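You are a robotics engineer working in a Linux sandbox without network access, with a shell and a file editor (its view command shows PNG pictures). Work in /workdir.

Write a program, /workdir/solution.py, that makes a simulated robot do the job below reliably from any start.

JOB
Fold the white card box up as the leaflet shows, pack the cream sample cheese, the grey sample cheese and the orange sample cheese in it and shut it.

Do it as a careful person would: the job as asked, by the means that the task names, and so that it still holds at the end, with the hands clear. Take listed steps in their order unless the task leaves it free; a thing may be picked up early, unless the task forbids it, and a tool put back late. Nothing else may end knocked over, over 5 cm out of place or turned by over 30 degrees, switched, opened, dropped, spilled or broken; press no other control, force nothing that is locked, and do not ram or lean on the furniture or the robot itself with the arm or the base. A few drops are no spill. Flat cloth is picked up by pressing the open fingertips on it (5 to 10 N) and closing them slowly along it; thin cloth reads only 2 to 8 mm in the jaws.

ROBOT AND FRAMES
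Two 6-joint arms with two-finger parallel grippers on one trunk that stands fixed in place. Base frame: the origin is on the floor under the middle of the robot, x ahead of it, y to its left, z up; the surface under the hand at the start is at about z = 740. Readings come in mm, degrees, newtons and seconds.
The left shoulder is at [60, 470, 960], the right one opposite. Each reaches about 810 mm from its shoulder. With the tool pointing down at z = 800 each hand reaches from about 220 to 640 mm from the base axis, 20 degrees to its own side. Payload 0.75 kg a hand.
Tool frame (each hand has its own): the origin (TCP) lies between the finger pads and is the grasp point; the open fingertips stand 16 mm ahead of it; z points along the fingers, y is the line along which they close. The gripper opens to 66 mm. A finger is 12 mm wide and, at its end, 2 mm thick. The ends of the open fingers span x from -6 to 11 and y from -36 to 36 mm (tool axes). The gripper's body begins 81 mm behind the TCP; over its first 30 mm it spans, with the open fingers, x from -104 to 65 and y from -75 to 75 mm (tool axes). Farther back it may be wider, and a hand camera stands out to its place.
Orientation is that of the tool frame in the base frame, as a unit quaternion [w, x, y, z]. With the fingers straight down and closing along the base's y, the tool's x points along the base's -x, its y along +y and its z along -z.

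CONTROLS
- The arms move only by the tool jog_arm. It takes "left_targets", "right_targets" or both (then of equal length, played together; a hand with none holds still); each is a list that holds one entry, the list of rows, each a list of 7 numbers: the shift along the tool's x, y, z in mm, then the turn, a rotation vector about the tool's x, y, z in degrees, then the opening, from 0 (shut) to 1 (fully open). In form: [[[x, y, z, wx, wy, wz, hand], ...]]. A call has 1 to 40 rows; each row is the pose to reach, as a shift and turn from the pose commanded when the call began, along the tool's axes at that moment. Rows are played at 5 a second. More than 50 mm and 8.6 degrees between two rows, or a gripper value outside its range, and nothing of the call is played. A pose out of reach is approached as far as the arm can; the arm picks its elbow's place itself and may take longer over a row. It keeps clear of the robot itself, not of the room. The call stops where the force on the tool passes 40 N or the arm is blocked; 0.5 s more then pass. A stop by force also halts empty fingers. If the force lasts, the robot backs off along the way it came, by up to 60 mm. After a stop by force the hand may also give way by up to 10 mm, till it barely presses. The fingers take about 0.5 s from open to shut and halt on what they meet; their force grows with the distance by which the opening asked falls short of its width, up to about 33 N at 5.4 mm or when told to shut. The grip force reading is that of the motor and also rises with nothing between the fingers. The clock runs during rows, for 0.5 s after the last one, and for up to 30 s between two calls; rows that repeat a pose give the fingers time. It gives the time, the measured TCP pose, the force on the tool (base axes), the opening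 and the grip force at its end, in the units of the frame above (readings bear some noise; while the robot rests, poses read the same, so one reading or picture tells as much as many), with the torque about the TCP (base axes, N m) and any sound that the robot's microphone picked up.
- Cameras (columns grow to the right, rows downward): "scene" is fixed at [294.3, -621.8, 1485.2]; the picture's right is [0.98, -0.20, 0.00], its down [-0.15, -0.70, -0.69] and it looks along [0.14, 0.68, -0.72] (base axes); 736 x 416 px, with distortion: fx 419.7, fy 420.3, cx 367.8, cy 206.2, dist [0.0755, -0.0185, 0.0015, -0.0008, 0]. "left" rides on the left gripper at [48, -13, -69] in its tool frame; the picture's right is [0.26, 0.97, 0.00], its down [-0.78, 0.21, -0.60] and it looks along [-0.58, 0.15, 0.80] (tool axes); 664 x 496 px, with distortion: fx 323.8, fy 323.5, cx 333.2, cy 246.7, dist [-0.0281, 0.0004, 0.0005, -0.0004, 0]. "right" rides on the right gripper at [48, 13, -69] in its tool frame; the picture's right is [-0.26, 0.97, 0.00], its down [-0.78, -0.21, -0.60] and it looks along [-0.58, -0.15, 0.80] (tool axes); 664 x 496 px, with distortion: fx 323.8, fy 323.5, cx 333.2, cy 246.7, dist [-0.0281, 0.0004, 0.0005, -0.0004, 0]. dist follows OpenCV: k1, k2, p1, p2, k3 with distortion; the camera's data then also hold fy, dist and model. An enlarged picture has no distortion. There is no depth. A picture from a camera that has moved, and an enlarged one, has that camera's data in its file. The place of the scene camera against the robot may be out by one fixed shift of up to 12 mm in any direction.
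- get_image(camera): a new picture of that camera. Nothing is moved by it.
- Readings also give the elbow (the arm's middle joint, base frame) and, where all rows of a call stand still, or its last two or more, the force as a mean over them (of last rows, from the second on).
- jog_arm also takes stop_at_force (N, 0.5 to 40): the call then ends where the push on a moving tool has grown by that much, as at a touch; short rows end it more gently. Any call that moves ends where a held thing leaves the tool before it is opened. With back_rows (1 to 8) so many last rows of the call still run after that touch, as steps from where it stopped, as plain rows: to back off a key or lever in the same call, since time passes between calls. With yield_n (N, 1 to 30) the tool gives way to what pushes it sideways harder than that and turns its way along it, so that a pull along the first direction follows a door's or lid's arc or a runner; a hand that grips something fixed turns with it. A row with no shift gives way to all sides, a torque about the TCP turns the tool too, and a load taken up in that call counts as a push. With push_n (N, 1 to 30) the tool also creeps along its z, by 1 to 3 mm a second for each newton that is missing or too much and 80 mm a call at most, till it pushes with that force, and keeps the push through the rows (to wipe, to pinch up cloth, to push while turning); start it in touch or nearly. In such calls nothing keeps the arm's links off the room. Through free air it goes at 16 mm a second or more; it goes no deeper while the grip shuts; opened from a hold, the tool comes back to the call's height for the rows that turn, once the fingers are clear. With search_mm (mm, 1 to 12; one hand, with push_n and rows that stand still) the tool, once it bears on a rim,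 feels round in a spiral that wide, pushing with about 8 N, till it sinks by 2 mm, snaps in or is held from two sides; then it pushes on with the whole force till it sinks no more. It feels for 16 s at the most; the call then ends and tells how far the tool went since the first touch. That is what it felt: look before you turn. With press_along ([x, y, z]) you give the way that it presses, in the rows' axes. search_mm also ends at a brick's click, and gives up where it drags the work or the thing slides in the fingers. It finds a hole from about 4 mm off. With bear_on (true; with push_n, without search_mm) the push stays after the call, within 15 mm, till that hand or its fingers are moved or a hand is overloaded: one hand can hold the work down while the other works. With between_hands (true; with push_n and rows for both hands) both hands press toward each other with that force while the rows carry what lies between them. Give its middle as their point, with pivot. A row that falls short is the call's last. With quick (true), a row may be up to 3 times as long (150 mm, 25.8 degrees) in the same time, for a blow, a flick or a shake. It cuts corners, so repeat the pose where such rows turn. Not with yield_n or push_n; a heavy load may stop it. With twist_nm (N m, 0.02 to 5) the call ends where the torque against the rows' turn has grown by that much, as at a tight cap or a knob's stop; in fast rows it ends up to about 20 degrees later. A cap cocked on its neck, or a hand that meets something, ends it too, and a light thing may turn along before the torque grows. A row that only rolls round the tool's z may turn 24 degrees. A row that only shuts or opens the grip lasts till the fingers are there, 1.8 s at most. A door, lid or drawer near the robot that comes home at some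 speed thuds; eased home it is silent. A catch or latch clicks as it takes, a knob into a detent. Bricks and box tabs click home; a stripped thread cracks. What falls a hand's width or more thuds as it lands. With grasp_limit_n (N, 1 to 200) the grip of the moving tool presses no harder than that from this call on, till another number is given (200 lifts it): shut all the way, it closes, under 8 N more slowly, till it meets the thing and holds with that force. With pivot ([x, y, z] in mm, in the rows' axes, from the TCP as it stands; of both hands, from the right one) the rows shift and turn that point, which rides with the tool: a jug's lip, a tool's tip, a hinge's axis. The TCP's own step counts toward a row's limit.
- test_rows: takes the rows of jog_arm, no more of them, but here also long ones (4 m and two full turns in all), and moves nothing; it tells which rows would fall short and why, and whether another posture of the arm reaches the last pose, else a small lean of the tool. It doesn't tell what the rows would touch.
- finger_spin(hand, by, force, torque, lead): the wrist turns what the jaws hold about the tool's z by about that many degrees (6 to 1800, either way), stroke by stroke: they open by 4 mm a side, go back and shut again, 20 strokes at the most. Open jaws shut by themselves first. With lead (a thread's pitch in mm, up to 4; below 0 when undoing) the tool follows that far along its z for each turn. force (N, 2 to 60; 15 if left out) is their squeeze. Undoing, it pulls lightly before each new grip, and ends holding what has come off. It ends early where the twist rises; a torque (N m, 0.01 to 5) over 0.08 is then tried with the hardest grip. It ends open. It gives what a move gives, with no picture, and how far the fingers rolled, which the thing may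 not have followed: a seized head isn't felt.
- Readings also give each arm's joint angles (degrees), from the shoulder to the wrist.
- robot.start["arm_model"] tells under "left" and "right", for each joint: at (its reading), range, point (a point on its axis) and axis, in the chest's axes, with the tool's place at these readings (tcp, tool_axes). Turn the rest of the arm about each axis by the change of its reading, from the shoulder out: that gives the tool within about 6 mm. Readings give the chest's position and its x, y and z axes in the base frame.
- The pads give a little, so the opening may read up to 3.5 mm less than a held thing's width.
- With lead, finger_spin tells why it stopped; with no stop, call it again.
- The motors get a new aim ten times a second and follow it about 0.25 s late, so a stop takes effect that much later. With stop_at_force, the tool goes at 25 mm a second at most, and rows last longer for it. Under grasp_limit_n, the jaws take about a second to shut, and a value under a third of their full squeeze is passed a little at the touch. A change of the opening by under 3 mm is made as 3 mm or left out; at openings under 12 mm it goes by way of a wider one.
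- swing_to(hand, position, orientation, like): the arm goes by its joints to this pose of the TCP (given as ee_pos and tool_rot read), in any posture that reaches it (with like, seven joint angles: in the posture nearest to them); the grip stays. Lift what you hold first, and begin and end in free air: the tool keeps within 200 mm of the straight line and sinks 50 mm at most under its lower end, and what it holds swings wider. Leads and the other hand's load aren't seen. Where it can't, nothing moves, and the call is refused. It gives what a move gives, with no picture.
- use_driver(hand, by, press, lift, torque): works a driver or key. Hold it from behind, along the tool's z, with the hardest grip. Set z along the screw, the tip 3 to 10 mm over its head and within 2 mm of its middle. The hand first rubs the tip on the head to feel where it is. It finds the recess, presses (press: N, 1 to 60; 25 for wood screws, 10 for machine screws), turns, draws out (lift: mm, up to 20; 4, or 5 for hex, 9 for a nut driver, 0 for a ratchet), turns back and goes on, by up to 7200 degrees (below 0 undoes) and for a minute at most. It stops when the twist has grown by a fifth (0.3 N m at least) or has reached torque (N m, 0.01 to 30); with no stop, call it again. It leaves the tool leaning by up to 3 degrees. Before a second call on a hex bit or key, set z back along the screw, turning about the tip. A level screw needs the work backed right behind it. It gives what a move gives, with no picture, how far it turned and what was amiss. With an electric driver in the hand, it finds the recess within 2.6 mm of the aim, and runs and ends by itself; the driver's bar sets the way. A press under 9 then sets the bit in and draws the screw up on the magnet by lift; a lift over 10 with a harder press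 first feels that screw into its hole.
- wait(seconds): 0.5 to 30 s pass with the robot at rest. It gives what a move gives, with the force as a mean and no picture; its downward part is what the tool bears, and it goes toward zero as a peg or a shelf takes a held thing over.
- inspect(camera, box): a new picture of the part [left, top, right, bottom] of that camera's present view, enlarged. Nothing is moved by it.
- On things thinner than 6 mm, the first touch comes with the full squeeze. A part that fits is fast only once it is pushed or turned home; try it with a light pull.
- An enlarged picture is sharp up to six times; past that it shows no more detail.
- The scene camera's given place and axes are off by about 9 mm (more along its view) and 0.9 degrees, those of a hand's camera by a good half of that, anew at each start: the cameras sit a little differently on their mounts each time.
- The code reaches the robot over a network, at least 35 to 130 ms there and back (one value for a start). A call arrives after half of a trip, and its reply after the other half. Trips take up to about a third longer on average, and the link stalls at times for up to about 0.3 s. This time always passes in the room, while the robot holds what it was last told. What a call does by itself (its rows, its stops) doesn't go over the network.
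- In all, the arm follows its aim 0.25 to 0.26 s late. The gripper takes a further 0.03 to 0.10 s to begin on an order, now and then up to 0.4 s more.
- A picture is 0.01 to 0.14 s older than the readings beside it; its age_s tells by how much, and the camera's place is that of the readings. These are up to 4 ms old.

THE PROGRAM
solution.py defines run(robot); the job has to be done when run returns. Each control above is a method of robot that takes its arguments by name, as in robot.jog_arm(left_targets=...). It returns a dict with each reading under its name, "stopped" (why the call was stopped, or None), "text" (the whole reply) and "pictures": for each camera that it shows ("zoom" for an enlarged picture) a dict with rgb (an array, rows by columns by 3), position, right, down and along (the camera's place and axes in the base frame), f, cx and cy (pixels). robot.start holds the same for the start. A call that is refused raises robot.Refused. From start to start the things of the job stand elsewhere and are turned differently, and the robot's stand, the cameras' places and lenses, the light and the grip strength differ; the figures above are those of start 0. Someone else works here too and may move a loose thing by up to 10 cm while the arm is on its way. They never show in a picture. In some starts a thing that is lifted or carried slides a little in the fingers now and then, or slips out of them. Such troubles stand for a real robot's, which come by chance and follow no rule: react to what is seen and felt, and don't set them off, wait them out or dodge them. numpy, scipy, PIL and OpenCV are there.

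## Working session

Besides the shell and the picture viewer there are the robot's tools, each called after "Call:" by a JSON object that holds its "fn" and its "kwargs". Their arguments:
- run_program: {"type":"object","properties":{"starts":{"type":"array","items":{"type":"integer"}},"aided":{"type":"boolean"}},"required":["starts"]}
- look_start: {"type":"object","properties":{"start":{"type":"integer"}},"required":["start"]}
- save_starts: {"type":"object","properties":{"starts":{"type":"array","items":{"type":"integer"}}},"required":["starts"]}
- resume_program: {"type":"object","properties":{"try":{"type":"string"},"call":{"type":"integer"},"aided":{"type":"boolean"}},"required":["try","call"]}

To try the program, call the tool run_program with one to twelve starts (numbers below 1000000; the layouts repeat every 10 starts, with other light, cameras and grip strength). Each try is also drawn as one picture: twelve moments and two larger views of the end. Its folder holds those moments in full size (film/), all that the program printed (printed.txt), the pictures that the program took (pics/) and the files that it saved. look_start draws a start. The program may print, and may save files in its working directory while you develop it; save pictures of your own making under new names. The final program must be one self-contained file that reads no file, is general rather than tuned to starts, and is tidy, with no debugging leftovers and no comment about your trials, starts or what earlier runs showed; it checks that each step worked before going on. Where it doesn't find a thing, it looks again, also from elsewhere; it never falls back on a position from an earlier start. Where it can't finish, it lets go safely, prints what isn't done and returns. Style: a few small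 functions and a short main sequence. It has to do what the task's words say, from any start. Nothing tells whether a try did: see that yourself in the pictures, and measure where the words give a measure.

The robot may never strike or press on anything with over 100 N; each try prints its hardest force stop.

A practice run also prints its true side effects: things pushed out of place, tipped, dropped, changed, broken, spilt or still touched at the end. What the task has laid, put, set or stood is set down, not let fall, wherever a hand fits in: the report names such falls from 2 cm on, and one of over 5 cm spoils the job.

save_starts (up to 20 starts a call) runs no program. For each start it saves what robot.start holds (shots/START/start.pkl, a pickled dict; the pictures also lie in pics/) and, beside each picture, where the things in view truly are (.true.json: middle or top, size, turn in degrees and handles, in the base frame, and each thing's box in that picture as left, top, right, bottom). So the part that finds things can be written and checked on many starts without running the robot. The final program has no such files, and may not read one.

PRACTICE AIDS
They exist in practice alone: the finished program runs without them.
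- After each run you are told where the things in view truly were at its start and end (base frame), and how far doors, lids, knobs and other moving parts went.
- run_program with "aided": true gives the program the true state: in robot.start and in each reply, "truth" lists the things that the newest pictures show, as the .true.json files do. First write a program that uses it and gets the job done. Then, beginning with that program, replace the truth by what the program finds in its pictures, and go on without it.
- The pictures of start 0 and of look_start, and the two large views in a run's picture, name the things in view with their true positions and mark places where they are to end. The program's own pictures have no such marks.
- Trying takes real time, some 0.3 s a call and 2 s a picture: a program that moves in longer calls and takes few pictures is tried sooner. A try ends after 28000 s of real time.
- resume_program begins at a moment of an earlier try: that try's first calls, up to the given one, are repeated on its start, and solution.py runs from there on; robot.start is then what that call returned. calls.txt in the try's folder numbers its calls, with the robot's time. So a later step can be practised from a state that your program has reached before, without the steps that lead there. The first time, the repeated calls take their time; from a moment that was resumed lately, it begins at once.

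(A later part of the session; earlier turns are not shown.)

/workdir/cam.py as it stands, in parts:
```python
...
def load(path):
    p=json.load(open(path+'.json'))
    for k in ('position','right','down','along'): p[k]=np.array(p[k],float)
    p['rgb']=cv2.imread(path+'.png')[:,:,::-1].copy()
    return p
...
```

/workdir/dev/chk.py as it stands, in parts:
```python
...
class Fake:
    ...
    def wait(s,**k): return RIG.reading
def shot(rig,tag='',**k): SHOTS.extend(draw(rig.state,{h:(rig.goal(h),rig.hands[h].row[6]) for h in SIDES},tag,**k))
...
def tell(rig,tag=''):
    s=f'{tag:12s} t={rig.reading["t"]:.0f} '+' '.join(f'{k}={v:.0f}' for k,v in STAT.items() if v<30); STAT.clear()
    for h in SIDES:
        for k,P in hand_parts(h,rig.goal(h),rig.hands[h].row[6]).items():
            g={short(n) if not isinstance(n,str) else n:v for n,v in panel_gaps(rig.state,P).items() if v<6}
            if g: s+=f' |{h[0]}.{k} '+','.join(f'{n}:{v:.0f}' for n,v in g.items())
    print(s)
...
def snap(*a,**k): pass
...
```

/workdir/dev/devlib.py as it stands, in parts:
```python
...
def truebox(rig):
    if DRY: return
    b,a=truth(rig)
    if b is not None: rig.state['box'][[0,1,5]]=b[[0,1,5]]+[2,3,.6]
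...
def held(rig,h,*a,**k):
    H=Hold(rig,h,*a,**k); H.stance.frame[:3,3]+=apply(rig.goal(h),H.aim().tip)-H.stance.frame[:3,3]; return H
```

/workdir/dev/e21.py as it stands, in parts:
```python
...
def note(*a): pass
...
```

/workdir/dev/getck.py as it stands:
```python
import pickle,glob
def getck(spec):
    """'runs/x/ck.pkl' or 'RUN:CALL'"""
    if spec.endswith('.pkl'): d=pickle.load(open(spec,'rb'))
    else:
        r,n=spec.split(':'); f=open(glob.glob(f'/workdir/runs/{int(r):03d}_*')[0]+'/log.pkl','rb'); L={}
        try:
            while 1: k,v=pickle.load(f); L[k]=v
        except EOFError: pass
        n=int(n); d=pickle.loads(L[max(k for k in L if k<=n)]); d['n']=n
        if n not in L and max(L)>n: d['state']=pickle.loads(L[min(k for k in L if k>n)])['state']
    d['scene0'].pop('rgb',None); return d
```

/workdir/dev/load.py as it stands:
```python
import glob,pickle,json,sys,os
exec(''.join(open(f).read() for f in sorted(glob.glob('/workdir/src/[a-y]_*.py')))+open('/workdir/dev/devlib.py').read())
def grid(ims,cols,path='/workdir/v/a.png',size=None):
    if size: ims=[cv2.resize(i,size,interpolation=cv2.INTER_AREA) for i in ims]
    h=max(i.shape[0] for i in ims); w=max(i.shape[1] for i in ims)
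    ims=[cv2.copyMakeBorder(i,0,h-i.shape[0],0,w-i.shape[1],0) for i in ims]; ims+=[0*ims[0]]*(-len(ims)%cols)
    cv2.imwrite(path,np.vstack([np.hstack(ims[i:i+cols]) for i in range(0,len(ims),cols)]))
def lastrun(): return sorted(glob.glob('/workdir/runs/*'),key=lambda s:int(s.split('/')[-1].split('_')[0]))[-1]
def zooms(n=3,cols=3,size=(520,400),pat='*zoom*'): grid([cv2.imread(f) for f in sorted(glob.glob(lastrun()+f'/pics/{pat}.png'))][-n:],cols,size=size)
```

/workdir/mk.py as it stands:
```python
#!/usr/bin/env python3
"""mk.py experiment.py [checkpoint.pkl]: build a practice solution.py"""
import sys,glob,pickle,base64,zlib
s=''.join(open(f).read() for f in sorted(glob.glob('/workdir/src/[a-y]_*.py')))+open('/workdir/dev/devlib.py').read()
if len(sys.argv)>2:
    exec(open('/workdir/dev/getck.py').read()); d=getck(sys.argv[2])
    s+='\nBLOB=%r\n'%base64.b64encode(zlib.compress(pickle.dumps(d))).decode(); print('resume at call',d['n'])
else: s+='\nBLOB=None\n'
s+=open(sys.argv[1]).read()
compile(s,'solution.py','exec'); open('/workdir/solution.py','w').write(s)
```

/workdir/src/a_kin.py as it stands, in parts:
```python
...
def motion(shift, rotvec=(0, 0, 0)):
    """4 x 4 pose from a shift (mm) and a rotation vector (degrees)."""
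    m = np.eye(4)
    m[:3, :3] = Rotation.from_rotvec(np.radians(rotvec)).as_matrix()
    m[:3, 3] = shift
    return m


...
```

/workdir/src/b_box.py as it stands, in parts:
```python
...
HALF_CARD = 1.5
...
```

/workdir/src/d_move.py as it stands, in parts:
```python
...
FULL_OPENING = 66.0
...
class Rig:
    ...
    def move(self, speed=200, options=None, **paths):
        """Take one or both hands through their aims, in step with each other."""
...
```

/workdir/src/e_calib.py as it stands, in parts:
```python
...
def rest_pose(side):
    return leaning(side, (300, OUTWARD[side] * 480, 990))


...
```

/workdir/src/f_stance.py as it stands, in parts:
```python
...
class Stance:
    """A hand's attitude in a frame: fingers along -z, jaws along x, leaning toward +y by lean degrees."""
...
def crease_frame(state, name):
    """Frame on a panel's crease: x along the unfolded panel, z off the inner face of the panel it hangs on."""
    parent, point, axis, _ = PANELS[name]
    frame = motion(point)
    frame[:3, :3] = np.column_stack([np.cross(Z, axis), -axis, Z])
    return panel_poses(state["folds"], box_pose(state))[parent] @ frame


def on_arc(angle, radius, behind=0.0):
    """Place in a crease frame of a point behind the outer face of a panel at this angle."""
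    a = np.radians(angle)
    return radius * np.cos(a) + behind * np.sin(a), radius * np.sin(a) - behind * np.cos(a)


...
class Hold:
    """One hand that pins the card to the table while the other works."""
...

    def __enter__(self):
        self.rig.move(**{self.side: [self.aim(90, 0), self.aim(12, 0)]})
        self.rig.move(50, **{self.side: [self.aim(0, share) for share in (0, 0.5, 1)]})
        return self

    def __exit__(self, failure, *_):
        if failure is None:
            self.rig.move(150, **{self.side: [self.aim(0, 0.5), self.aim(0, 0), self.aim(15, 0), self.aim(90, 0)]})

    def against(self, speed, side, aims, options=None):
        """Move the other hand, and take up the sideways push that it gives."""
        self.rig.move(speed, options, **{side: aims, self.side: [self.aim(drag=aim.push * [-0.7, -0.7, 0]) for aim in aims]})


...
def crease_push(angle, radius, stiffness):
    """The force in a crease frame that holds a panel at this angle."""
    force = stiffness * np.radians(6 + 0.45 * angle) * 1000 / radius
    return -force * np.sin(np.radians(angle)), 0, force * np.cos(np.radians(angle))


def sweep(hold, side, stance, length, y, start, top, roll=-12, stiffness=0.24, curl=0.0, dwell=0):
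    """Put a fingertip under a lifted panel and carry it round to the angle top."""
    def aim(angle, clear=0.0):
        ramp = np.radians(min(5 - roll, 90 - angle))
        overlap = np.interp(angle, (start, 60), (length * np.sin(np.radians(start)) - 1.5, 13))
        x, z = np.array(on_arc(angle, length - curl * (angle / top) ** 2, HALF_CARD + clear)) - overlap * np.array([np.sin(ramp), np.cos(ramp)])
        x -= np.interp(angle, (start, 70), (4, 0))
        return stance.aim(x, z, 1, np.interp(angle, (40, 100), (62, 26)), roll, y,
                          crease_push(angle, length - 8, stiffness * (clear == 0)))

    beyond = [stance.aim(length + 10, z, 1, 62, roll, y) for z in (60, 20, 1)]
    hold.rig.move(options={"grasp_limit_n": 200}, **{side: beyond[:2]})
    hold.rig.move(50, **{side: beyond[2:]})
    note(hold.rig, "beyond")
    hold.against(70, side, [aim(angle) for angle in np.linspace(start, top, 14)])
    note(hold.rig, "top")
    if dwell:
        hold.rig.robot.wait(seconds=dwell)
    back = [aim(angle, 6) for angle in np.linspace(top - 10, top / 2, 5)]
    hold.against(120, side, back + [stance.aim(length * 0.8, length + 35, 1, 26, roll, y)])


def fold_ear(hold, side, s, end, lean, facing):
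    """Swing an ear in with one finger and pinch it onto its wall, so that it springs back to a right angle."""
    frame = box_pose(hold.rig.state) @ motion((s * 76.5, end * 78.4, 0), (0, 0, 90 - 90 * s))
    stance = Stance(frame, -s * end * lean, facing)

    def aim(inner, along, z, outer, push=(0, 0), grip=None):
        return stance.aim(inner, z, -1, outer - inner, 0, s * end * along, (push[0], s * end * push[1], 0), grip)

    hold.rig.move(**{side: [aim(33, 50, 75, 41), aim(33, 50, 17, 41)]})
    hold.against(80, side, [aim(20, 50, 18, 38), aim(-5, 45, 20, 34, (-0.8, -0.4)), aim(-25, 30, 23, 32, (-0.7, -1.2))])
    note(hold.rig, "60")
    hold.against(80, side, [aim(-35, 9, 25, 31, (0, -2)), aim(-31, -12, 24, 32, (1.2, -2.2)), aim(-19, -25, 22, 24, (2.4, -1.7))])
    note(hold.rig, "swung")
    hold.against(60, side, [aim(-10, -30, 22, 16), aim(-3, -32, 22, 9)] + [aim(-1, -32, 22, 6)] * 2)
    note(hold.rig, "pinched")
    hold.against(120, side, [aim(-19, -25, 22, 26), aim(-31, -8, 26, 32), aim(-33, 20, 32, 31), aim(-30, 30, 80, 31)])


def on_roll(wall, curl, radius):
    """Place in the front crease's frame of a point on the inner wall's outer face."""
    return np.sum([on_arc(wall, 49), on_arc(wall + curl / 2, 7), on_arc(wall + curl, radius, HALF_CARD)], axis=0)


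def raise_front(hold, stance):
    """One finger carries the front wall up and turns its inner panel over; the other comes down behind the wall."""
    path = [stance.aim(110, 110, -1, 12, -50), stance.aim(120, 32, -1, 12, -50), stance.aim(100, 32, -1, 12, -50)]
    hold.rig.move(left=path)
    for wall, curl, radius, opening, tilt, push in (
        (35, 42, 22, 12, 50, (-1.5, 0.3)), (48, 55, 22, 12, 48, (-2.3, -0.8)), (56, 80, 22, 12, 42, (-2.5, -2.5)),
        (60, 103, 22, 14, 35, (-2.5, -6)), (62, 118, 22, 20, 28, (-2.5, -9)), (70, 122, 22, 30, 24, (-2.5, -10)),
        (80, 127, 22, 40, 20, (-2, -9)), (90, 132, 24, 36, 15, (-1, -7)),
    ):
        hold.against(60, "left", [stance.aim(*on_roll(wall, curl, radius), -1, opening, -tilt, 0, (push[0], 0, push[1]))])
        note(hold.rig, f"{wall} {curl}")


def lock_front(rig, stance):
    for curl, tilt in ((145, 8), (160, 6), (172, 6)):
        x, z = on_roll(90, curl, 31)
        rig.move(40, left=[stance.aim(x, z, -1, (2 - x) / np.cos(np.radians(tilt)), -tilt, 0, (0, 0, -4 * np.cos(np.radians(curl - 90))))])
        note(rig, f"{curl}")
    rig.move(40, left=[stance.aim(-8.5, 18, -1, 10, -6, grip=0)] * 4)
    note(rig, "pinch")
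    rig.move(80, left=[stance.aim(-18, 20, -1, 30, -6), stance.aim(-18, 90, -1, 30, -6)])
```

```bash
cd /workdir; python3 - <<'EOF'
p='src/f_stance.py'; s=open(p).read()
a=s.index('def sweep'); b=s.index('def fold_ear')
s=s[:a]+'''class Sweep:
    """A fingertip that gets under the lifted edge of a panel and carries it round its crease."""

    def __init__(self, rig, side, stance, length, y, start, roll=-12, stiffness=0.24, knuckle=0.0):
        self.rig, self.side, self.stance, self.length, self.y = rig, side, stance, length, y
        self.start, self.roll, self.stiffness, self.knuckle = start, roll, stiffness, knuckle

    def aim(self, angle, clear=0.0):
        ramp = np.radians(min(5 - self.roll, 90 - angle))
        overlap = np.interp(angle, (self.start, 60), (self.length * np.sin(np.radians(self.start)) - 1.5, 13))
        x, z = np.sum([on_arc(0.42 * angle, self.knuckle), on_arc(angle, self.length - self.knuckle, HALF_CARD + clear),
                       (-overlap * np.sin(ramp) - np.interp(angle, (self.start, 70), (4, 0)), -overlap * np.cos(ramp))], 0)
        return self.stance.aim(x, z, 1, np.interp(angle, (40, 100), (62, 26)), self.roll, self.y,
                               crease_push(angle, self.length - 8, self.stiffness * (clear == 0)))

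    def carry(self, hold, top):
        beyond = [self.stance.aim(self.length + 10, z, 1, 62, self.roll, self.y) for z in (60, 20, 1)]
        self.rig.move(options={"grasp_limit_n": 200}, **{self.side: beyond[:2]})
        self.rig.move(50, **{self.side: beyond[2:]})
        hold.against(70, self.side, [self.aim(angle) for angle in np.linspace(self.start, top, 2 + top // 11)])
        note(self.rig, "top")

    def leave(self, top):
        back = [self.aim(angle, 6) for angle in np.linspace(top - 10, top / 2, 5)]
        self.rig.move(120, **{self.side: back + [self.stance.aim(self.length + 5, 85, 1, 26, self.roll, self.y)]})


'''+s[b:]
a=s.index('def on_roll')
s=s[:a]+'''def on_roll(wall, curl, radius):
    """Place in the front crease's frame of a point on the inner wall's outer face."""
    return np.sum([on_arc(wall, 49), on_arc(wall + curl / 2, 7), on_arc(wall + curl, radius, HALF_CARD)], axis=0)


def curl_front(rig):
    """Fold rim and inner wall back over the front wall while that lies flat, so that they stay as a hook."""
    sweep = Sweep(rig, "left", Stance(crease_frame(rig.state, "rim"), 0, 1), 54.1, 0, 8, -42, 0.13, 7)
    with Hold(rig, "right", (0, 93), 42, 1, force=13) as hold:
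        note(rig, "pinned")
        sweep.carry(hold, 140); shot(rig)
        rig.move(right=[hold.aim(0, 0.5), hold.aim(0, 0), hold.aim(12, 0)])
        hold.stance.frame = hold.stance.frame @ motion((0, -70, 0))
        rig.move(right=[hold.aim(15, 0)])
        rig.move(50, right=[hold.aim(0, share) for share in (0, 0.5, 1)]); note(rig, "moved")
        hold.against(60, "left", [sweep.aim(angle) for angle in (152, 164, 176, 186)]); note(rig, "flat")
        rig.robot.wait(seconds=10)
        sweep.leave(186); note(rig, "curled")
        hold.stance.frame = hold.stance.frame @ motion((0, 0, 0))
        raise_front(hold, Stance(crease_frame(rig.state, "front"), 0, 1))


def raise_front(hold, stance):
    """One finger carries the front wall up, while the other passes over the hook."""
    def aim(angle):
        return stance.aim(*on_arc(angle, 40, HALF_CARD), 1, FULL_OPENING, -55, 0, crease_push(angle, 40, 0.24))

    hold.rig.move(left=[stance.aim(75, 50, 1, FULL_OPENING, -55), stance.aim(70, 8, 1, FULL_OPENING, -55)])
    for angle in (45, 70, 90):
        hold.against(60, "left", [aim(a) for a in (angle - 30, angle - 15, angle) if angle == 45 or a == angle])
        note(hold.rig, f"{angle}")
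    shot(hold.rig)


def lock_front(rig, stance):
    for curl, tilt in ((105, 32), (125, 20), (145, 10), (160, 6), (172, 6)):
        x, z = on_roll(90, curl, 29)
        rig.move(40, left=[stance.aim(x, z, -1, (2 - x) / np.cos(np.radians(tilt)), -tilt, 0, (0, 0, -4 * np.cos(np.radians(curl - 90))))])
        note(rig, f"{curl}")
    rig.move(40, left=[stance.aim(-8.5, 19, -1, 10, -6, grip=0)] * 4)
    note(rig, "pinch")
    rig.move(80, left=[stance.aim(-18, 20, -1, 30, -6), stance.aim(-18, 90, -1, 30, -6)])
'''
open(p,'w').write(s)
EOF
cat > dev/e18.py <<'EOF'
def main(rig):
    hold=held(rig,'right',(0,-25),20,1); truebox(rig)
    st=Stance(crease_frame(rig.state,'front'),0,1)
    sw=Sweep(rig,'left',st,101,0,4,-15,.17); sw.carry(hold,48); sw.leave(48); tell(rig,'swept'); truebox(rig)
    hold.__exit__(None)
    curl_front(rig)
    rig.move(right=[rest_pose('right')]); snap(rig,130)
    lock_front(rig,Stance(crease_frame(rig.state,'front'),0,1)); tell(rig,'done'); rig.move(left=[rest_pose('left')]); snap(rig,130)
EOF
python3 dev/chk.py dev/e18.py 36:101 | sed 's/|[lr].f. [a-z+,:0-9-]*//g'
```

```text
  top        t=281   
swept        t=283   
  pinned     t=288 rtable=15   |r.body be+:3,be-:3
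  top        t=295 hh=2 rtable=15   |r.body be+:3,be-:3
  moved      t=298 rtable=15 hh=0  
  flat       t=300 ltable=28 rtable=15   
  curled     t=302   
  45         t=305 ltable=24 rtable=15  
  70         t=306 rtable=15  
  90         t=307 rtable=15  
  105        t=314 rtable=15 hh=11
  125        t=315 
  145        t=316 
  160        t=317 
  172        t=318 
  pinch      t=319 
done         t=321 
```

View /workdir/v/a.png

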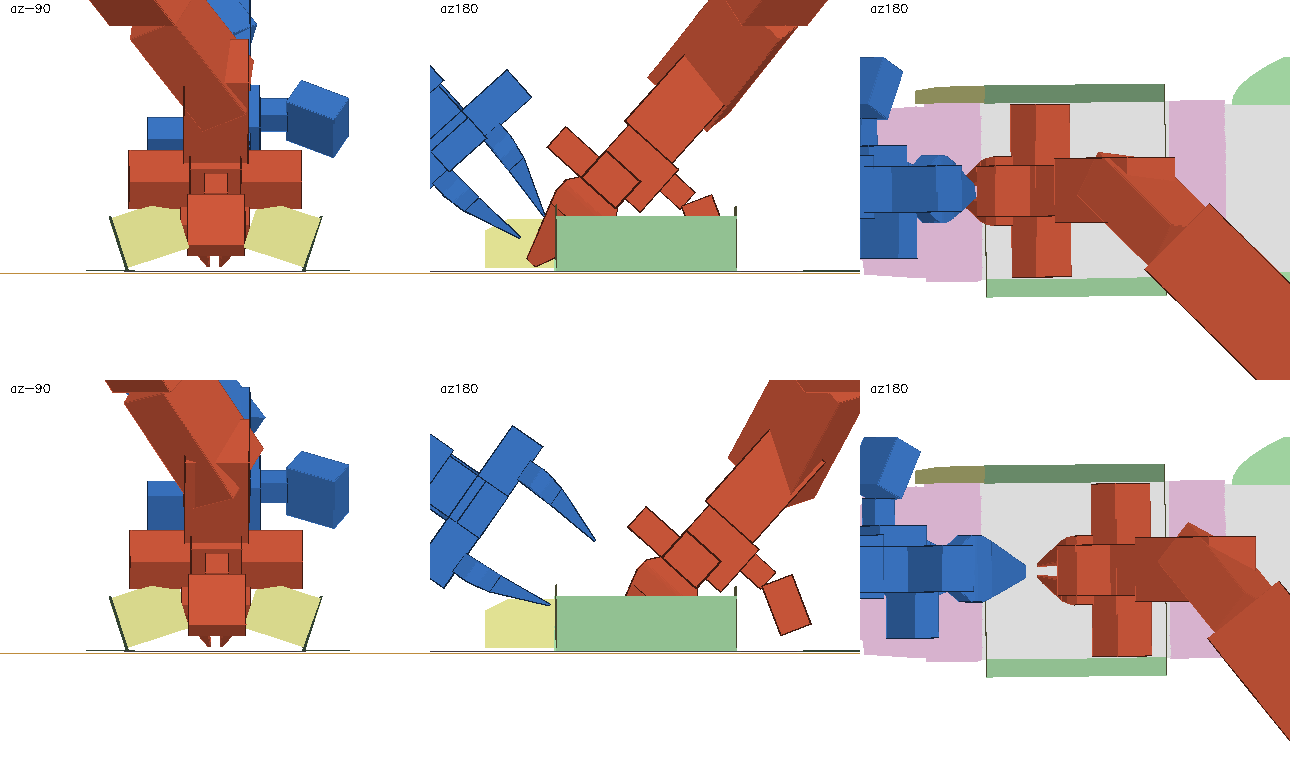

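```bash
cd /workdir; python3 - <<'EOF'
p='src/f_stance.py'; s=open(p).read()
a=s.index('def curl_front'); b=s.index('def raise_front')
s=s[:a]+'''def curl_front(rig):
    """Fold rim and inner wall back over the front wall while that lies flat, so that they stay as a hook."""
    sweep = Sweep(rig, "left", Stance(crease_frame(rig.state, "rim"), 0, 1), 54.1, 0, 8, -42, 0.13, 7)
    down = [sweep.aim(angle) for angle in (135, 148, 161, 174, 186)]
    for aim in down:
        aim.push = aim.push * Z
    with Hold(rig, "right", (0, 90), 34, 1, force=13) as hold:
        note(rig, "pinned")
        sweep.carry(hold, 135); shot(rig)
        hold.against(60, "left", down[:1])
    note(rig, "free")
    rig.move(60, left=down); note(rig, "flat")
    rig.robot.wait(seconds=10)
    sweep.leave(186)


'''+s[b:]
s=s.replace("np.interp(angle, (40, 100), (62, 26))","np.interp(angle, (40, 100, 125), (62, 26, 13))")
s=s.replace("self.rig.move(150, **{self.side: [self.aim(0, 0.5), self.aim(0, 0), self.aim(15, 0), self.aim(90, 0)]})","self.rig.move(150, **{self.side: [self.aim(0, 0.5), self.aim(0, 0), self.aim(8, 0), self.above()]})")
s=s.replace("self.rig.move(**{self.side: [self.aim(90, 0), self.aim(12, 0)]})","self.rig.move(**{self.side: [self.above(), self.aim(10, 0)]})")
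s=s.replace('''    def __enter__(self):''','''    def above(self):
        return self.stance.aim(0, 100, 0, 8, self.roll, 50 * np.sign(self.stance.lean) * -1)

    def __enter__(self):''')
open(p,'w').write(s)
s=open('dev/e18.py').read()
s=s.replace("    curl_front(rig)\n","    curl_front(rig); tell(rig,'curled'); truebox(rig)\n    with Hold(rig,'right',(0,-25),20,1) as hold: raise_front(hold, Stance(crease_frame(rig.state, 'front'), 0, 1))\n")
open('dev/e18.py','w').write(s)
EOF
python3 dev/chk.py dev/e18.py 36:101 | sed 's/|[lr].f. [a-z+,:0-9-]*//g' | grep "=.*=\|FAIL\||"; ./mk.py dev/e18.py 36:101
```

```text
  top        t=295 hh=7  
  free       t=297 hh=5
  flat       t=299 ltable=24 
  45         t=308 ltable=24  
resume at call 101
```

```bash
cd /workdir; sed -i 's/0, 1), 54.1, 0, 8, -42, 0.13, 7)/0, 1), 57.1, 45, 8, -42, 0.13, 7)/' src/f_stance.py; python3 dev/chk.py dev/e18.py 36:101 | sed 's/|[lr].f. [a-z+,:0-9-]*//g' | grep "=.*=\|FAIL\||"; sed -i 's/57.1, 45, 8/57.1, -45, 8/' src/f_stance.py; python3 dev/chk.py dev/e18.py 36:101 | sed 's/|[lr].f. [a-z+,:0-9-]*//g' | grep "=.*=\|FAIL\||"
```

```text
  top        t=295 lq4=30 hh=17  
  free       t=298 lq4=30 hh=17
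  flat       t=299 ltable=23 lq4=29  
curled       t=301 lq4=29
  45         t=308 ltable=24  
  top        t=295 hh=17  
  free       t=297 hh=17
  flat       t=299 ltable=23 
  45         t=308 ltable=24  
```

```bash
cd /workdir; sed -i 's/with Hold(rig, "right", (0, 90), 34, 1, force=13)/with Hold(rig, "right", (-4, 89), 35, 1, force=13)/; s/57.1, -45, 8/57.1, -50, 8/' src/f_stance.py; python3 dev/chk.py dev/e18.py 36:101 | sed 's/|[lr].f. [a-z+,:0-9-]*//g' | grep "=.*=\|FAIL\||";  ./mk.py dev/e18.py 36:101
```

```text
  pinned     t=288    |r.body be-:3
  top        t=295 hh=24   |r.body be-:3
  free       t=297 hh=24
  flat       t=299 ltable=23 
  45         t=308 ltable=24  
resume at call 101
```

Call:
{"fn": "resume_program", "kwargs": {"try": "036_start0", "call": 101, "aided": true}}

```text
start 0: the program ran to its end; ended at 340 s after 33 calls; force stops 0; side effects: none; picture: runs/037_start0/film.png
truly, at the start (base frame, mm): white card box middle [449.0, 17.0, 741.0], turned 172.0 degrees; cream sample cheese middle [337.0, 265.0, 759.0], turned 144.0 degrees; white card box inside top [448.0, 15.0, 743.0], turned 172.0 degrees; grey sample cheese middle [674.0, 209.0, 758.0], turned 148.0 degrees; orange sample cheese middle [491.0, 255.0, 757.0], turned -140.0 degrees; white card box right back ear middle [334.0, -74.0, 741.0], turned to 0.0 degrees (shut 90.0, open 0.0); white card box back wall middle [434.0, -89.0, 741.0], turned to -0.0 degrees (shut 90.0, open 0.0); white card box right side middle [348.0, 31.0, 741.0], turned to -0.0 degrees (shut 90.0, open 0.0); white card box right lid wing middle [330.0, -179.0, 741.0], turned to 0.0 degrees (shut 90.0, open 0.0); white card box lid middle [420.0, -189.0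, 741.0], turned to 0.0 degrees (shut 90.0, open 0.0); white card box left back ear middle [534.0, -102.0, 741.0], turned to 0.0 degrees (shut 90.0, open 0.0); white card box inner wall middle [471.0, 177.0, 741.0], turned to 0.0 degrees (shut 90.0, open 0.0); white card box right front ear middle [363.0, 137.0, 741.0], turned to -0.0 degrees (shut 90.0, open 0.0); white card box left lid wing middle [510.0, -204.0, 741.0], turned to 0.0 degrees (shut 90.0, open 0.0); white card box wall top middle [467.0, 149.0, 741.0], turned to -0.0 degrees (shut 90.0, open 0.0); white card box left side middle [549.0, 3.0, 741.0], turned to -0.0 degrees (shut 90.0, open 0.0)
truly, at the end (base frame, mm): white card box middle [394.0, -73.0, 741.0], turned 179.0 degrees; cream sample cheese middle [337.0, 265.0, 759.0], turned 144.0 degrees; white card box inside top [394.0, -75.0, 743.0], turned 179.0 degrees; grey sample cheese middle [674.0, 209.0, 758.0], turned 148.0 degrees; orange sample cheese middle [491.0, 255.0, 757.0], turned -140.0 degrees; white card box lid flap middle [391.0, -377.0, 742.0], turned to 0.0 degrees (shut 90.0, open 0.0); white card box right lid wing middle [301.0, -283.0, 742.0], turned to 0.2 degrees (shut 90.0, open 0.0); white card box lid middle [392.0, -280.0, 741.0], turned to -0.0 degrees (shut 90.0, open 0.0); white card box left lid wing middle [483.0, -284.0, 742.0], turned to 0.6 degrees (shut 90.0, open 0.0); white card box right back ear middle [342.0, -150.0, 768.0], turned to 91.0 degrees (shut 90.0, open 0.0); white card box back wall middle [393.0, -179.0, 741.0], turned to -0.0 degrees (shut 90.0, open 0.0); white card box left back ear middle [449.0, -151.0, 772.0], turned to 90.2 degrees (shut 90.0, open 0.0)
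truly, parts that move: white card box right back ear turns from 90 (shut) to 0 (open) degrees: 0 at the start, 0 to 91.2 on the way, 91 at the end; white card box back wall turns from 90 (shut) to 0 (open) degrees: -0 at the start, -1.5 to 0.2 on the way, -0 at the end; white card box right side turns from 90 (shut) to 0 (open) degrees: -0 at the start, -0 to 87.4 on the way, 85.1 at the end; white card box right lid wing turns from 90 (shut) to 0 (open) degrees: 0 at the start, 0 to 0.2 on the way, 0.2 at the end; white card box lid turns from 90 (shut) to 0 (open) degrees: 0 at the start, -0.5 to 0.2 on the way, -0 at the end; white card box left back ear turns from 90 (shut) to 0 (open) degrees: 0 at the start, 0 to 90.5 on the way, 90.2 at the end; white card box inner wall turns from 90 (shut) to 0 (open) degrees: 0 at the start, -0.1 to 30.1 on the way, 24.8 at the end; white card box right front ear turns from 90 (shut) to 0 (open) degrees: -0 at the start, -0 to 113.4 on the way, 113 at the end
[104]   top t=281 box [404 -76 741   0   0] inner=27 be-=91 front=26 be+=90 s-=82 fe+=91 s+=79 |l e[ 3  5 -1] F[-2  6 -5] w58 |r e[-1  0  0] F[ 2  2 18] w8
[105] swept t=284 box [404 -76 741   0   0] inner=11 front=7 |l e[0 1 0] F[  8 -10  -4] w26
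[108]   pinned t=289 box [398 -77 742   1   2] front=5 fe+=88 s-=86 |l e[-1  2  0] F[ 8 -8 -4] w26 |r e[-1  1  0] F[-4 -5 16] w6
[111]   top t=296 box [395 -80 743   1  -1] front=2 inner=26 fe+=83 |l e[ 4 -1  4] F[-8 11 10] w17 |r e[ 0  3 -1] F[ 0 -3 14] w6
[113]   free t=299 box [395 -80 743   1  -1] s-=85 |l e[ 4 -1  3] F[-6  6 10] w17 |r e[ 0 -1 -1] F[ 9  9 -5] w8
[114]   flat t=300 box [395 -78 742   1  -1] fe+=96 |l e[2 0 1] F[-8  7 12] w12
[116] curled t=313 box [393 -77 742   0  -1] fe+=92 s+=78 front=5 |l e[0 0 0] F[10 -7 -5] w26 |r e[-1 -2  0] F[ 6  5 -4] w8
[120]   45 t=320 box [393 -77 741   0   0] s+=76 |l e[-2 -6  5] F[ 0  2 -6] w66 |r e[2 0 0] F[-2 -6 19] w8
[121]   70 t=321 box [394 -77 741   0   0]  |l e[-7 -9  6] F[ 0  1 -5] w66
[122]   90 t=322 box [394 -77 741   0   0]  |l e[-11 -11   4] F[-8  8  3] w66
[126]   105 t=329 box [394 -76 741   0  -1] fe-=113 rim=154 |l e[ -3   5 -11] F[-8 10  3] w42
[127]   125 t=330 box [394 -76 741   0  -1]  |l e[-2  4 -9] F[-9 12  3] w35
[128]   145 t=331 box [394 -76 741   0  -1]  |l e[-2  3 -7] F[-10  16   3] w27
[129]   160 t=333 box [394 -76 741   0  -1]  |l e[ 0  3 -4] F[-10  16   3] w20
[130]   172 t=333 box [394 -76 741   0  -1]  |l e[-1  2 -6] F[ 6 -9 -1] w14
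[131]   pinch t=335 box [394 -76 741   0  -1]  |l e[-2  2 -9] F[  8 -13  -4] w0
[132] done t=337 box [394 -73 741   0  -1]  |l e[ 0  1 -4] F[ 0 -1 -6] w30
```

```bash
cd /workdir; ls runs/037_start0/pics runs/037_start0/film; cat dev/load.py | tail -12
```

```text
runs/037_start0/film:
00_259s.png
01_259s.png
02_273s.png
03_273s.png
04_287s.png
05_287s.png
06_311s.png
07_311s.png
08_329s.png
09_329s.png
10_340s.png
11_340s.png

runs/037_start0/pics:
162_zoom.json
162_zoom.png
172_zoom.json
172_zoom.png
import glob,pickle,json,sys,os
exec(''.join(open(f).read() for f in sorted(glob.glob('/workdir/src/[a-y]_*.py')))+open('/workdir/dev/devlib.py').read())
def grid(ims,cols,path='/workdir/v/a.png',size=None):
    if size: ims=[cv2.resize(i,size,interpolation=cv2.INTER_AREA) for i in ims]
    h=max(i.shape[0] for i in ims); w=max(i.shape[1] for i in ims)
    ims=[cv2.copyMakeBorder(i,0,h-i.shape[0],0,w-i.shape[1],0) for i in ims]; ims+=[0*ims[0]]*(-len(ims)%cols)
    cv2.imwrite(path,np.vstack([np.hstack(ims[i:i+cols]) for i in range(0,len(ims),cols)]))
def lastrun(): return sorted(glob.glob('/workdir/runs/*'),key=lambda s:int(s.split('/')[-1].split('_')[0]))[-1]
def zooms(n=3,cols=3,size=(520,400),pat='*zoom*'): grid([cv2.imread(f) for f in sorted(glob.glob(lastrun()+f'/pics/{pat}.png'))][-n:],cols,size=size)
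```

```bash
cd /workdir; python3 -c "
exec(open('dev/load.py').read()); zooms(2,2,(600,480))"
```

```text
(no output)
```

View /workdir/v/a.png

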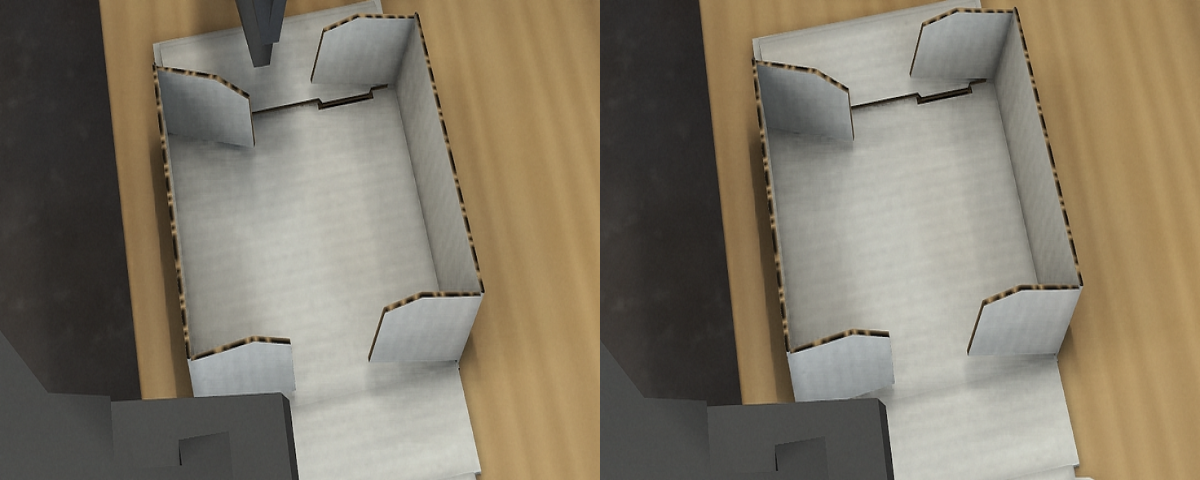

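```bash
cd /workdir; python3 - <<'EOF'
p='src/f_stance.py'; s=open(p).read()
s=s.replace("57.1, -50, 8, -42","55, -58, 9, -42").replace("(-4, 89), 35, 1","(0, 89), 35, 1")
s=s.replace("for angle in (135, 148, 161, 174, 186)]","for angle in (135, 148, 160)]").replace("sweep.leave(186)","sweep.leave(160)")
a=s.index('def raise_front'); b=s.index('def lock_front')
s=s[:a]+'''def lift_hook(hold, stance):
    """Take the upright hook between the fingers and lift the front wall off the table with it."""
    def aim(wall, opening, height=24, lift=0.0, grip=None):
        x, z = np.add(on_arc(wall, 49), on_arc(90 + wall / 2, height))
        return stance.aim(x + 1, z, 0, opening, wall / 2, 0, (0, 0, lift), grip)

    hold.rig.move(left=[aim(0, 56, 90), aim(0, 56)])
    hold.rig.move(left=[aim(0, 0)] * 3); note(hold.rig, "grasped")
    hold.against(60, "left", [aim(wall, 0, lift=4) for wall in (5, 15, 27, 40)]); note(hold.rig, "lifted"); shot(hold.rig)
    hold.rig.robot.wait(seconds=4)
    hold.against(80, "left", [aim(28, 0), aim(18, 0), aim(16, 50), aim(12, 50, 80)]); note(hold.rig, "let go")


def raise_front(hold, stance):
    """One finger carries the front wall up, while the other passes over the hook."""
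    def aim(angle):
        return stance.aim(*on_arc(angle, 39, HALF_CARD), 1, FULL_OPENING, -55, 0, crease_push(angle, 40, 0.24))

    hold.rig.move(left=[stance.aim(105, z, 1, FULL_OPENING, -55) for z in (75, 12)])
    hold.rig.move(60, left=[stance.aim(x, z, 1, FULL_OPENING, -55) for x, z in ((65, 1), (41, 1))]); note(hold.rig, "under")
    for angles in ((12, 24, 36, 48), (60, 72), (80, 88)):
        hold.against(60, "left", [aim(a) for a in angles])
        note(hold.rig, f"{angles[-1]}")
    shot(hold.rig)


'''+s[b:]
open(p,'w').write(s)
EOF
cat > dev/e18.py <<'EOF'
def main(rig):
    held(rig,'right',(0,-25),20,1).__exit__(None); truebox(rig)
    curl_front(rig); tell(rig,'curled'); truebox(rig); snap(rig,130)
    with Hold(rig,'right',(0,-45),20,1) as hold:
        truebox(rig); lift_hook(hold, Stance(crease_frame(rig.state, 'front'), -22, 1)); truebox(rig)
        st=Stance(crease_frame(rig.state,'front'),0,1); raise_front(hold, st)
    rig.move(right=[rest_pose('right')]); snap(rig,130)
    lock_front(rig,st); tell(rig,'done'); rig.move(left=[rest_pose('left')]); snap(rig,130)
EOF
python3 dev/chk.py dev/e18.py 36:101 | sed 's/|[lr].f. [a-z+,:0-9-]*//g' | grep "=.*=\|FAIL\||";  ./mk.py dev/e18.py 36:101
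```

```text
  pinned     t=280 hh=1  
  top        t=287 hh=1  
  free       t=290 hh=28
  lifted     t=302 hh=25  
  under      t=310 ltable=17 lq4=30   
  48         t=311 ltable=23  
resume at call 101
```

```bash
cd /workdir; python3 - <<'EOF'
p='src/f_stance.py'; s=open(p).read()
s=s.replace('''    def carry(self, hold, top):
        beyond = [self.stance.aim(self.length + 10, z, 1, 62, self.roll, self.y) for z in (60, 20, 1)]
''','''    def beyond(self, height):
        return self.stance.aim(self.length + 10, height, 1, 62, self.roll, self.y)

    def carry(self, hold, top):
        beyond = [self.beyond(height) for height in (60, 20, 1)]
''')
s=s.replace('''    with Hold(rig, "right", (0, 89)''','''    rig.move(left=[sweep.beyond(60)])
    with Hold(rig, "right", (0, 89)''')
open(p,'w').write(s)
EOF
python3 dev/chk.py dev/e18.py 36:101 | sed 's/|[lr].f. [a-z+,:0-9-]*//g' | grep "=.*=\|FAIL\||";  ./mk.py dev/e18.py 36:101
```

```text
  top        t=288 hh=28  
  free       t=291 hh=28
  lifted     t=303 hh=25  
  under      t=310 ltable=17 lq4=30   
  48         t=312 ltable=23  
resume at call 101
```

Call:
{"fn": "resume_program", "kwargs": {"try": "036_start0", "call": 101, "aided": true}}

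```text
start 0: the program ran to its end; ended at 349 s after 37 calls; force stops 0; side effects: none; picture: runs/038_start0/film.png
truly, at the start (base frame, mm): white card box middle [449.0, 17.0, 741.0], turned 172.0 degrees; cream sample cheese middle [337.0, 265.0, 759.0], turned 144.0 degrees; white card box inside top [448.0, 15.0, 743.0], turned 172.0 degrees; grey sample cheese middle [674.0, 209.0, 758.0], turned 148.0 degrees; orange sample cheese middle [491.0, 255.0, 757.0], turned -140.0 degrees; white card box right back ear middle [334.0, -74.0, 741.0], turned to 0.0 degrees (shut 90.0, open 0.0); white card box back wall middle [434.0, -89.0, 741.0], turned to -0.0 degrees (shut 90.0, open 0.0); white card box right side middle [348.0, 31.0, 741.0], turned to -0.0 degrees (shut 90.0, open 0.0); white card box right lid wing middle [330.0, -179.0, 741.0], turned to 0.0 degrees (shut 90.0, open 0.0); white card box lid middle [420.0, -189.0, 741.0], turned to 0.0 degrees (shut 90.0, open 0.0); white card box left back ear middle [534.0, -102.0, 741.0], turned to 0.0 degrees (shut 90.0, open 0.0); white card box inner wall middle [471.0, 177.0, 741.0], turned to 0.0 degrees (shut 90.0, open 0.0); white card box right front ear middle [363.0, 137.0, 741.0], turned to -0.0 degrees (shut 90.0, open 0.0); white card box left lid wing middle [510.0, -204.0, 741.0], turned to 0.0 degrees (shut 90.0, open 0.0); white card box wall top middle [467.0, 149.0, 741.0], turned to -0.0 degrees (shut 90.0, open 0.0); white card box left side middle [549.0, 3.0, 741.0], turned to -0.0 degrees (shut 90.0, open 0.0)
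truly, at the end (base frame, mm): white card box middle [397.0, -128.0, 741.0], turned 180.0 degrees; cream sample cheese middle [337.0, 265.0, 759.0], turned 144.0 degrees; white card box inside top [397.0, -129.0, 743.0], turned 180.0 degrees; grey sample cheese middle [674.0, 209.0, 758.0], turned 148.0 degrees; orange sample cheese middle [491.0, 255.0, 757.0], turned -140.0 degrees; white card box lid flap middle [397.0, -431.0, 742.0], turned to 0.0 degrees (shut 90.0, open 0.0); white card box right lid wing middle [306.0, -338.0, 742.0], turned to 0.2 degrees (shut 90.0, open 0.0); white card box lid middle [397.0, -335.0, 742.0], turned to -0.0 degrees (shut 90.0, open 0.0); white card box left lid wing middle [488.0, -338.0, 742.0], turned to 0.6 degrees (shut 90.0, open 0.0); white card box right back ear middle [345.0, -207.0, 769.0], turned to 87.6 degrees (shut 90.0, open 0.0); white card box back wall middle [397.0, -234.0, 742.0], turned to 0.0 degrees (shut 90.0, open 0.0); white card box left back ear middle [452.0, -206.0, 771.0], turned to 89.9 degrees (shut 90.0, open 0.0); white card box right side middle [318.0, -128.0, 766.0], turned to 83.5 degrees (shut 90.0, open 0.0)
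truly, parts that move: white card box right back ear turns from 90 (shut) to 0 (open) degrees: 0 at the start, 0 to 91.2 on the way, 87.6 at the end; white card box back wall turns from 90 (shut) to 0 (open) degrees: -0 at the start, -0.3 to 1.1 on the way, 0 at the end; white card box right side turns from 90 (shut) to 0 (open) degrees: -0 at the start, -0 to 84.4 on the way, 83.5 at the end; white card box right lid wing turns from 90 (shut) to 0 (open) degrees: 0 at the start, 0 to 0.2 on the way, 0.2 at the end; white card box lid turns from 90 (shut) to 0 (open) degrees: 0 at the start, -0.2 to 1.1 on the way, -0 at the end; white card box left back ear turns from 90 (shut) to 0 (open) degrees: 0 at the start, 0 to 90.8 on the way, 89.9 at the end; white card box inner wall turns from 90 (shut) to 0 (open) degrees: 0 at the start, 0 to 30.1 on the way, 9.2 at the end; white card box right front ear turns from 90 (shut) to 0 (open) degrees: -0 at the start, -0 to 103.3 on the way, 92 at the end
[105]   pinned t=282 box [403 -76 742   0   1] fe+=89 inner=9 s-=84 s+=80 be-=91 be+=90 |l e[-1  1 -4] F[ 0 -2  4] w64 |r e[0 1 0] F[-3 -2 13] w7
[108]   top t=288 box [402 -77 742   0   1] inner=30 rim=100 |l e[ 3 -2  3] F[-7  7  8] w15 |r e[ 0  1 -1] F[-5 -8 16] w7
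[110]   free t=291 box [402 -77 742   0   1] rim=104 |l e[ 3 -4  2] F[-5  2  8] w14 |r e[ 1 -2  0] F[10  9 -5] w8
[111]   flat t=292 box [402 -77 742   0   1] fe+=92 inner=27 rim=132 |l e[ 2  1 -2] F[-9  8  7] w13 |r e[ 0 -2  0] F[ 9  8 -5] w8
[113] curled t=305 box [401 -87 741   0   0] inner=14 rim=80 |l e[0 2 0] F[11 -8 -5] w26 |r e[-1 -3  1] F[ 5  5 -4] w8
[118]   grasped t=313 box [401 -87 741   0   0] inner=10 be-=88 fe-=92 |l e[-4  0 -3] F[-3  4  6] w2 |r e[0 0 0] F[-3 -4 19] w8
[119]   lifted t=315 box [402 -86 742   0  -1] rim=63 front=39 |l e[-2  2 -3] F[-10  23  -1] w2
[121]   let go t=321 box [402 -86 741   0  -1] rim=71 front=19 |l e[-1 -3  1] F[  5 -10  -4] w50
[123]   under t=326 box [402 -86 741   0  -1] rim=98 inner=16 front=23 |l e[13 11 -1] F[-9 14  9] w66
[124]   48 t=328 box [403 -86 741   0  -1] inner=14 rim=81 front=46 |l e[ 1  1 -4] F[  1   3 -12] w66
[125]   72 t=329 box [403 -86 741   0  -1] rim=76 front=73 fe+=97 |l e[ 1  0 -2] F[ 0  4 -8] w66
[126]   88 t=330 box [403 -86 741   0  -1] rim=63 front=92 fe-=103 fe+=114 |l e[-1 -1  1] F[-10  16   5] w66
[130]   105 t=337 box [ 396 -131  742    0    1] inner=14 rim=87 front=13 fe+=91 fe-=92 |l e[-3  4 -8] F[-9 10  4] w42
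[131]   125 t=338 box [ 396 -131  742    0    1] rim=74 front=21 |l e[-2  4 -9] F[-10  14   3] w35
[132]   145 t=339 box [ 398 -130  742    0    0] front=24 |l e[-1  3 -7] F[-10  15   3] w27
[133]   160 t=341 box [ 398 -129  742    0    0] rim=72 |l e[ 0  2 -6] F[-11  18   3] w20
[134]   172 t=342 box [ 398 -130  742    0    0] front=15 |l e[ 0  1 -9] F[ 12 -16  -4] w15
[135]   pinch t=343 box [ 398 -132  742    0    0] inner=2 front=23 |l e[ 1 -2  0] F[ 12 -17  -2] w7
[136] done t=345 box [ 397 -128  741    0    0] inner=9 rim=68 front=29 |l e[-1  2 -2] F[ 1  0 -7] w30
```

```bash
cd /workdir; python3 - <<'EOF'
p='src/f_stance.py'; s=open(p).read()
a=s.index('    hold.rig.move(left=[stance.aim(105, z')
s=s[:a]+'''    hold.rig.move(left=[stance.aim(x, z, 1, FULL_OPENING, -55) for x, z in ((90, 80), (70, 40), (60, 12))])
    hold.rig.move(60, left=[stance.aim(x, z, 1, FULL_OPENING, -55) for x, z in ((55, 5), (43, 4))]); note(hold.rig, "under")
    for angles in ((20, 32, 44, 56, 68), (76, 82)):
        hold.against(60, "left", [aim(a) for a in angles])
        note(hold.rig, f"{angles[-1]}")
    shot(hold.rig)


def lock_front(hold, stance):
    rig = hold.rig
    for wall, curl, tilt, force in ((85, 70, 38, 0), (86, 92, 32, 5), (88, 110, 26, 9), (90, 130, 18, 9), (90, 148, 10, 9), (90, 162, 6, 9), (90, 172, 6, 9)):
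        x, z = on_roll(wall, curl, 29)
        push = (np.interp(curl, (70, 110), (-5, 0)), 0, force * np.cos(np.radians(wall + curl)))
        hold.against(40, "left", [stance.aim(x, z, -1, (2 + (90 - wall) * 0.4 - x) / np.cos(np.radians(tilt)), -tilt, 0, push)])
        note(rig, f"{curl}")
    hold.against(40, "left", [stance.aim(-8.5, 19, -1, 10, -6, grip=0)] * 4)
    note(rig, "pinch")
    rig.move(80, left=[stance.aim(-18, 20, -1, 30, -6), stance.aim(-18, 90, -1, 30, -6)])
'''
s=s.replace("return np.sum([on_arc(wall, 49), on_arc(wall + curl / 2, 7), on_arc(wall + curl, radius, HALF_CARD)], axis=0)","return np.sum([on_arc(wall, 49), on_arc(wall + min(curl - 15, 90), 7), on_arc(wall + curl, radius, HALF_CARD)], 0)")
open(p,'w').write(s)
EOF
cat > dev/e18.py <<'EOF'
def main(rig):
    hold=held(rig,'right',(0,-45),20,1); truebox(rig)
    st=Stance(crease_frame(rig.state,'front'),0,1); raise_front(hold, st); lock_front(hold,st); tell(rig,'done'); hold.__exit__(None)
    rig.move(left=[rest_pose('left')],right=[rest_pose('right')]); snap(rig,130)
EOF
python3 dev/chk.py dev/e18.py 38:121 | sed 's/|[lr].f. [a-z+,:0-9-]*//g' | grep "=.*=\|FAIL\||";  ./mk.py dev/e18.py 38:121
```

```text
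  under      t=326 ltable=20 lq4=30   
  68         t=328 ltable=28  
  148        t=334 hh=28  
  162        t=335 hh=23  
  172        t=336 hh=25  
  pinch      t=337 hh=26  
done         t=339 hh=27  
resume at call 121
```

Call:
{"fn": "resume_program", "kwargs": {"try": "038_start0", "call": 121, "aided": true}}

```text
start 0: the program ran to its end; ended at 334 s after 8 calls; force stops 1, the hardest at 40 N; side effects: sample pack is still touched; sample pack front is still touched; sample pack inner is still touched; picture: runs/039_start0/film.png
truly, at the start (base frame, mm): white card box middle [449.0, 17.0, 741.0], turned 172.0 degrees; cream sample cheese middle [337.0, 265.0, 759.0], turned 144.0 degrees; white card box inside top [448.0, 15.0, 743.0], turned 172.0 degrees; grey sample cheese middle [674.0, 209.0, 758.0], turned 148.0 degrees; orange sample cheese middle [491.0, 255.0, 757.0], turned -140.0 degrees; white card box right back ear middle [334.0, -74.0, 741.0], turned to 0.0 degrees (shut 90.0, open 0.0); white card box back wall middle [434.0, -89.0, 741.0], turned to -0.0 degrees (shut 90.0, open 0.0); white card box right side middle [348.0, 31.0, 741.0], turned to -0.0 degrees (shut 90.0, open 0.0); white card box right lid wing middle [330.0, -179.0, 741.0], turned to 0.0 degrees (shut 90.0, open 0.0); white card box lid middle [420.0, -189.0, 741.0], turned to 0.0 degrees (shut 90.0, open 0.0); white card box left back ear middle [534.0, -102.0, 741.0], turned to 0.0 degrees (shut 90.0, open 0.0); white card box inner wall middle [471.0, 177.0, 741.0], turned to 0.0 degrees (shut 90.0, open 0.0); white card box right front ear middle [363.0, 137.0, 741.0], turned to -0.0 degrees (shut 90.0, open 0.0); white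 card box left lid wing middle [510.0, -204.0, 741.0], turned to 0.0 degrees (shut 90.0, open 0.0); white card box wall top middle [467.0, 149.0, 741.0], turned to -0.0 degrees (shut 90.0, open 0.0); white card box left side middle [549.0, 3.0, 741.0], turned to -0.0 degrees (shut 90.0, open 0.0)
truly, at the end (base frame, mm): white card box middle [404.0, -87.0, 741.0], turned 180.0 degrees; cream sample cheese middle [337.0, 265.0, 759.0], turned 144.0 degrees; white card box inside top [404.0, -89.0, 743.0], turned 180.0 degrees; grey sample cheese middle [674.0, 209.0, 758.0], turned 148.0 degrees; orange sample cheese middle [491.0, 255.0, 757.0], turned -140.0 degrees; white card box wall top middle [404.0, -10.0, 792.0], turned to 65.9 degrees (shut 90.0, open 0.0); white card box inner wall middle [404.0, -37.0, 794.0], turned to 20.0 degrees (shut 90.0, open 0.0); white card box front wall middle [404.0, -6.0, 766.0], turned to 91.5 degrees (shut 90.0, open 0.0); white card box right back ear middle [352.0, -166.0, 769.0], turned to 87.7 degrees (shut 90.0, open 0.0); white card box left back ear middle [455.0, -166.0, 769.0], turned to 89.6 degrees (shut 90.0, open 0.0); white card box back wall middle [404.0, -193.0, 742.0], turned to 0.1 degrees (shut 90.0, open 0.0); white card box left front ear middle [457.0, -22.0, 769.0], turned to 115.7 degrees (shut 90.0, open 0.0); white card box right side middle [325.0, -87.0, 766.0], turned to 83.3 degrees (shut 90.0, open 0.0); white card box left side middle [483.0, -88.0, 766.0], turned to 83.8 degrees (shut 90.0, open 0.0); white card box lid middle [403.0, -294.0, 742.0], turned to -0.1 degrees (shut 90.0, open 0.0); white card box right lid wing middle [312.0, -297.0, 742.0], turned to 0.2 degrees (shut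 90.0, open 0.0)
truly, parts that move: white card box right back ear turns from 90 (shut) to 0 (open) degrees: 0 at the start, 0 to 91.2 on the way, 87.7 at the end; white card box back wall turns from 90 (shut) to 0 (open) degrees: -0 at the start, -0.2 to 0.3 on the way, 0.1 at the end; white card box right side turns from 90 (shut) to 0 (open) degrees: -0 at the start, -0 to 84.4 on the way, 83.3 at the end; white card box right lid wing turns from 90 (shut) to 0 (open) degrees: 0 at the start, 0 to 0.2 on the way, 0.2 at the end; white card box lid turns from 90 (shut) to 0 (open) degrees: 0 at the start, -0.3 to 0.1 on the way, -0.1 at the end; white card box left back ear turns from 90 (shut) to 0 (open) degrees: 0 at the start, 0 to 90.8 on the way, 89.6 at the end; white card box inner wall turns from 90 (shut) to 0 (open) degrees: 0 at the start, 0 to 30.9 on the way, 20 at the end; white card box right front ear turns from 90 (shut) to 0 (open) degrees: -0 at the start, -0 to -0 on the way, -0 at the end
[123]   under t=326 box [402 -86 741   0  -1] inner=10 rim=71 front=19 be-=88 fe+=91 be+=90 s-=83 s+=79 |l e[ 1  0 -3] F[-8  7  5] w66 |r e[0 0 0] F[-3 -2 19] w8
[124]   68 t=328 box [402 -86 741   0  -1] front=69 |r e[ 0  0 -1] F[-7 -9 19] w8
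[125]   82 t=329 box [403 -86 741   0  -1] rim=67 front=85 fe+=103 |l e[0 0 0] F[-6 11 -2] w66
[126]   70 t=330 box [403 -86 741   0  -1] rim=62 front=92 fe+=112 |l e[-2 -3  5] F[-7 13  2] w39
[127]   92 t=331 box [403 -86 741   0  -1] rim=55 inner=22 |l e[-2 -4  6] F[-8 11 13] w43 |r e[ 1  1 -1] F[-10 -10  20] w8
[128]   110 t=333 box [403 -86 741   0  -1] rim=51 inner=31 fe+=114 |l e[-2 -4 16] F[-13  16  24] w40 |r e[ 1  0 -1] F[-3 -2 18] w7
FAILED the arm was stopped: stopped in row 2 (left hand): the force on the tool passed its limit at 40 N (the readings are from after the stop); the commanded pose is now the measured one
```

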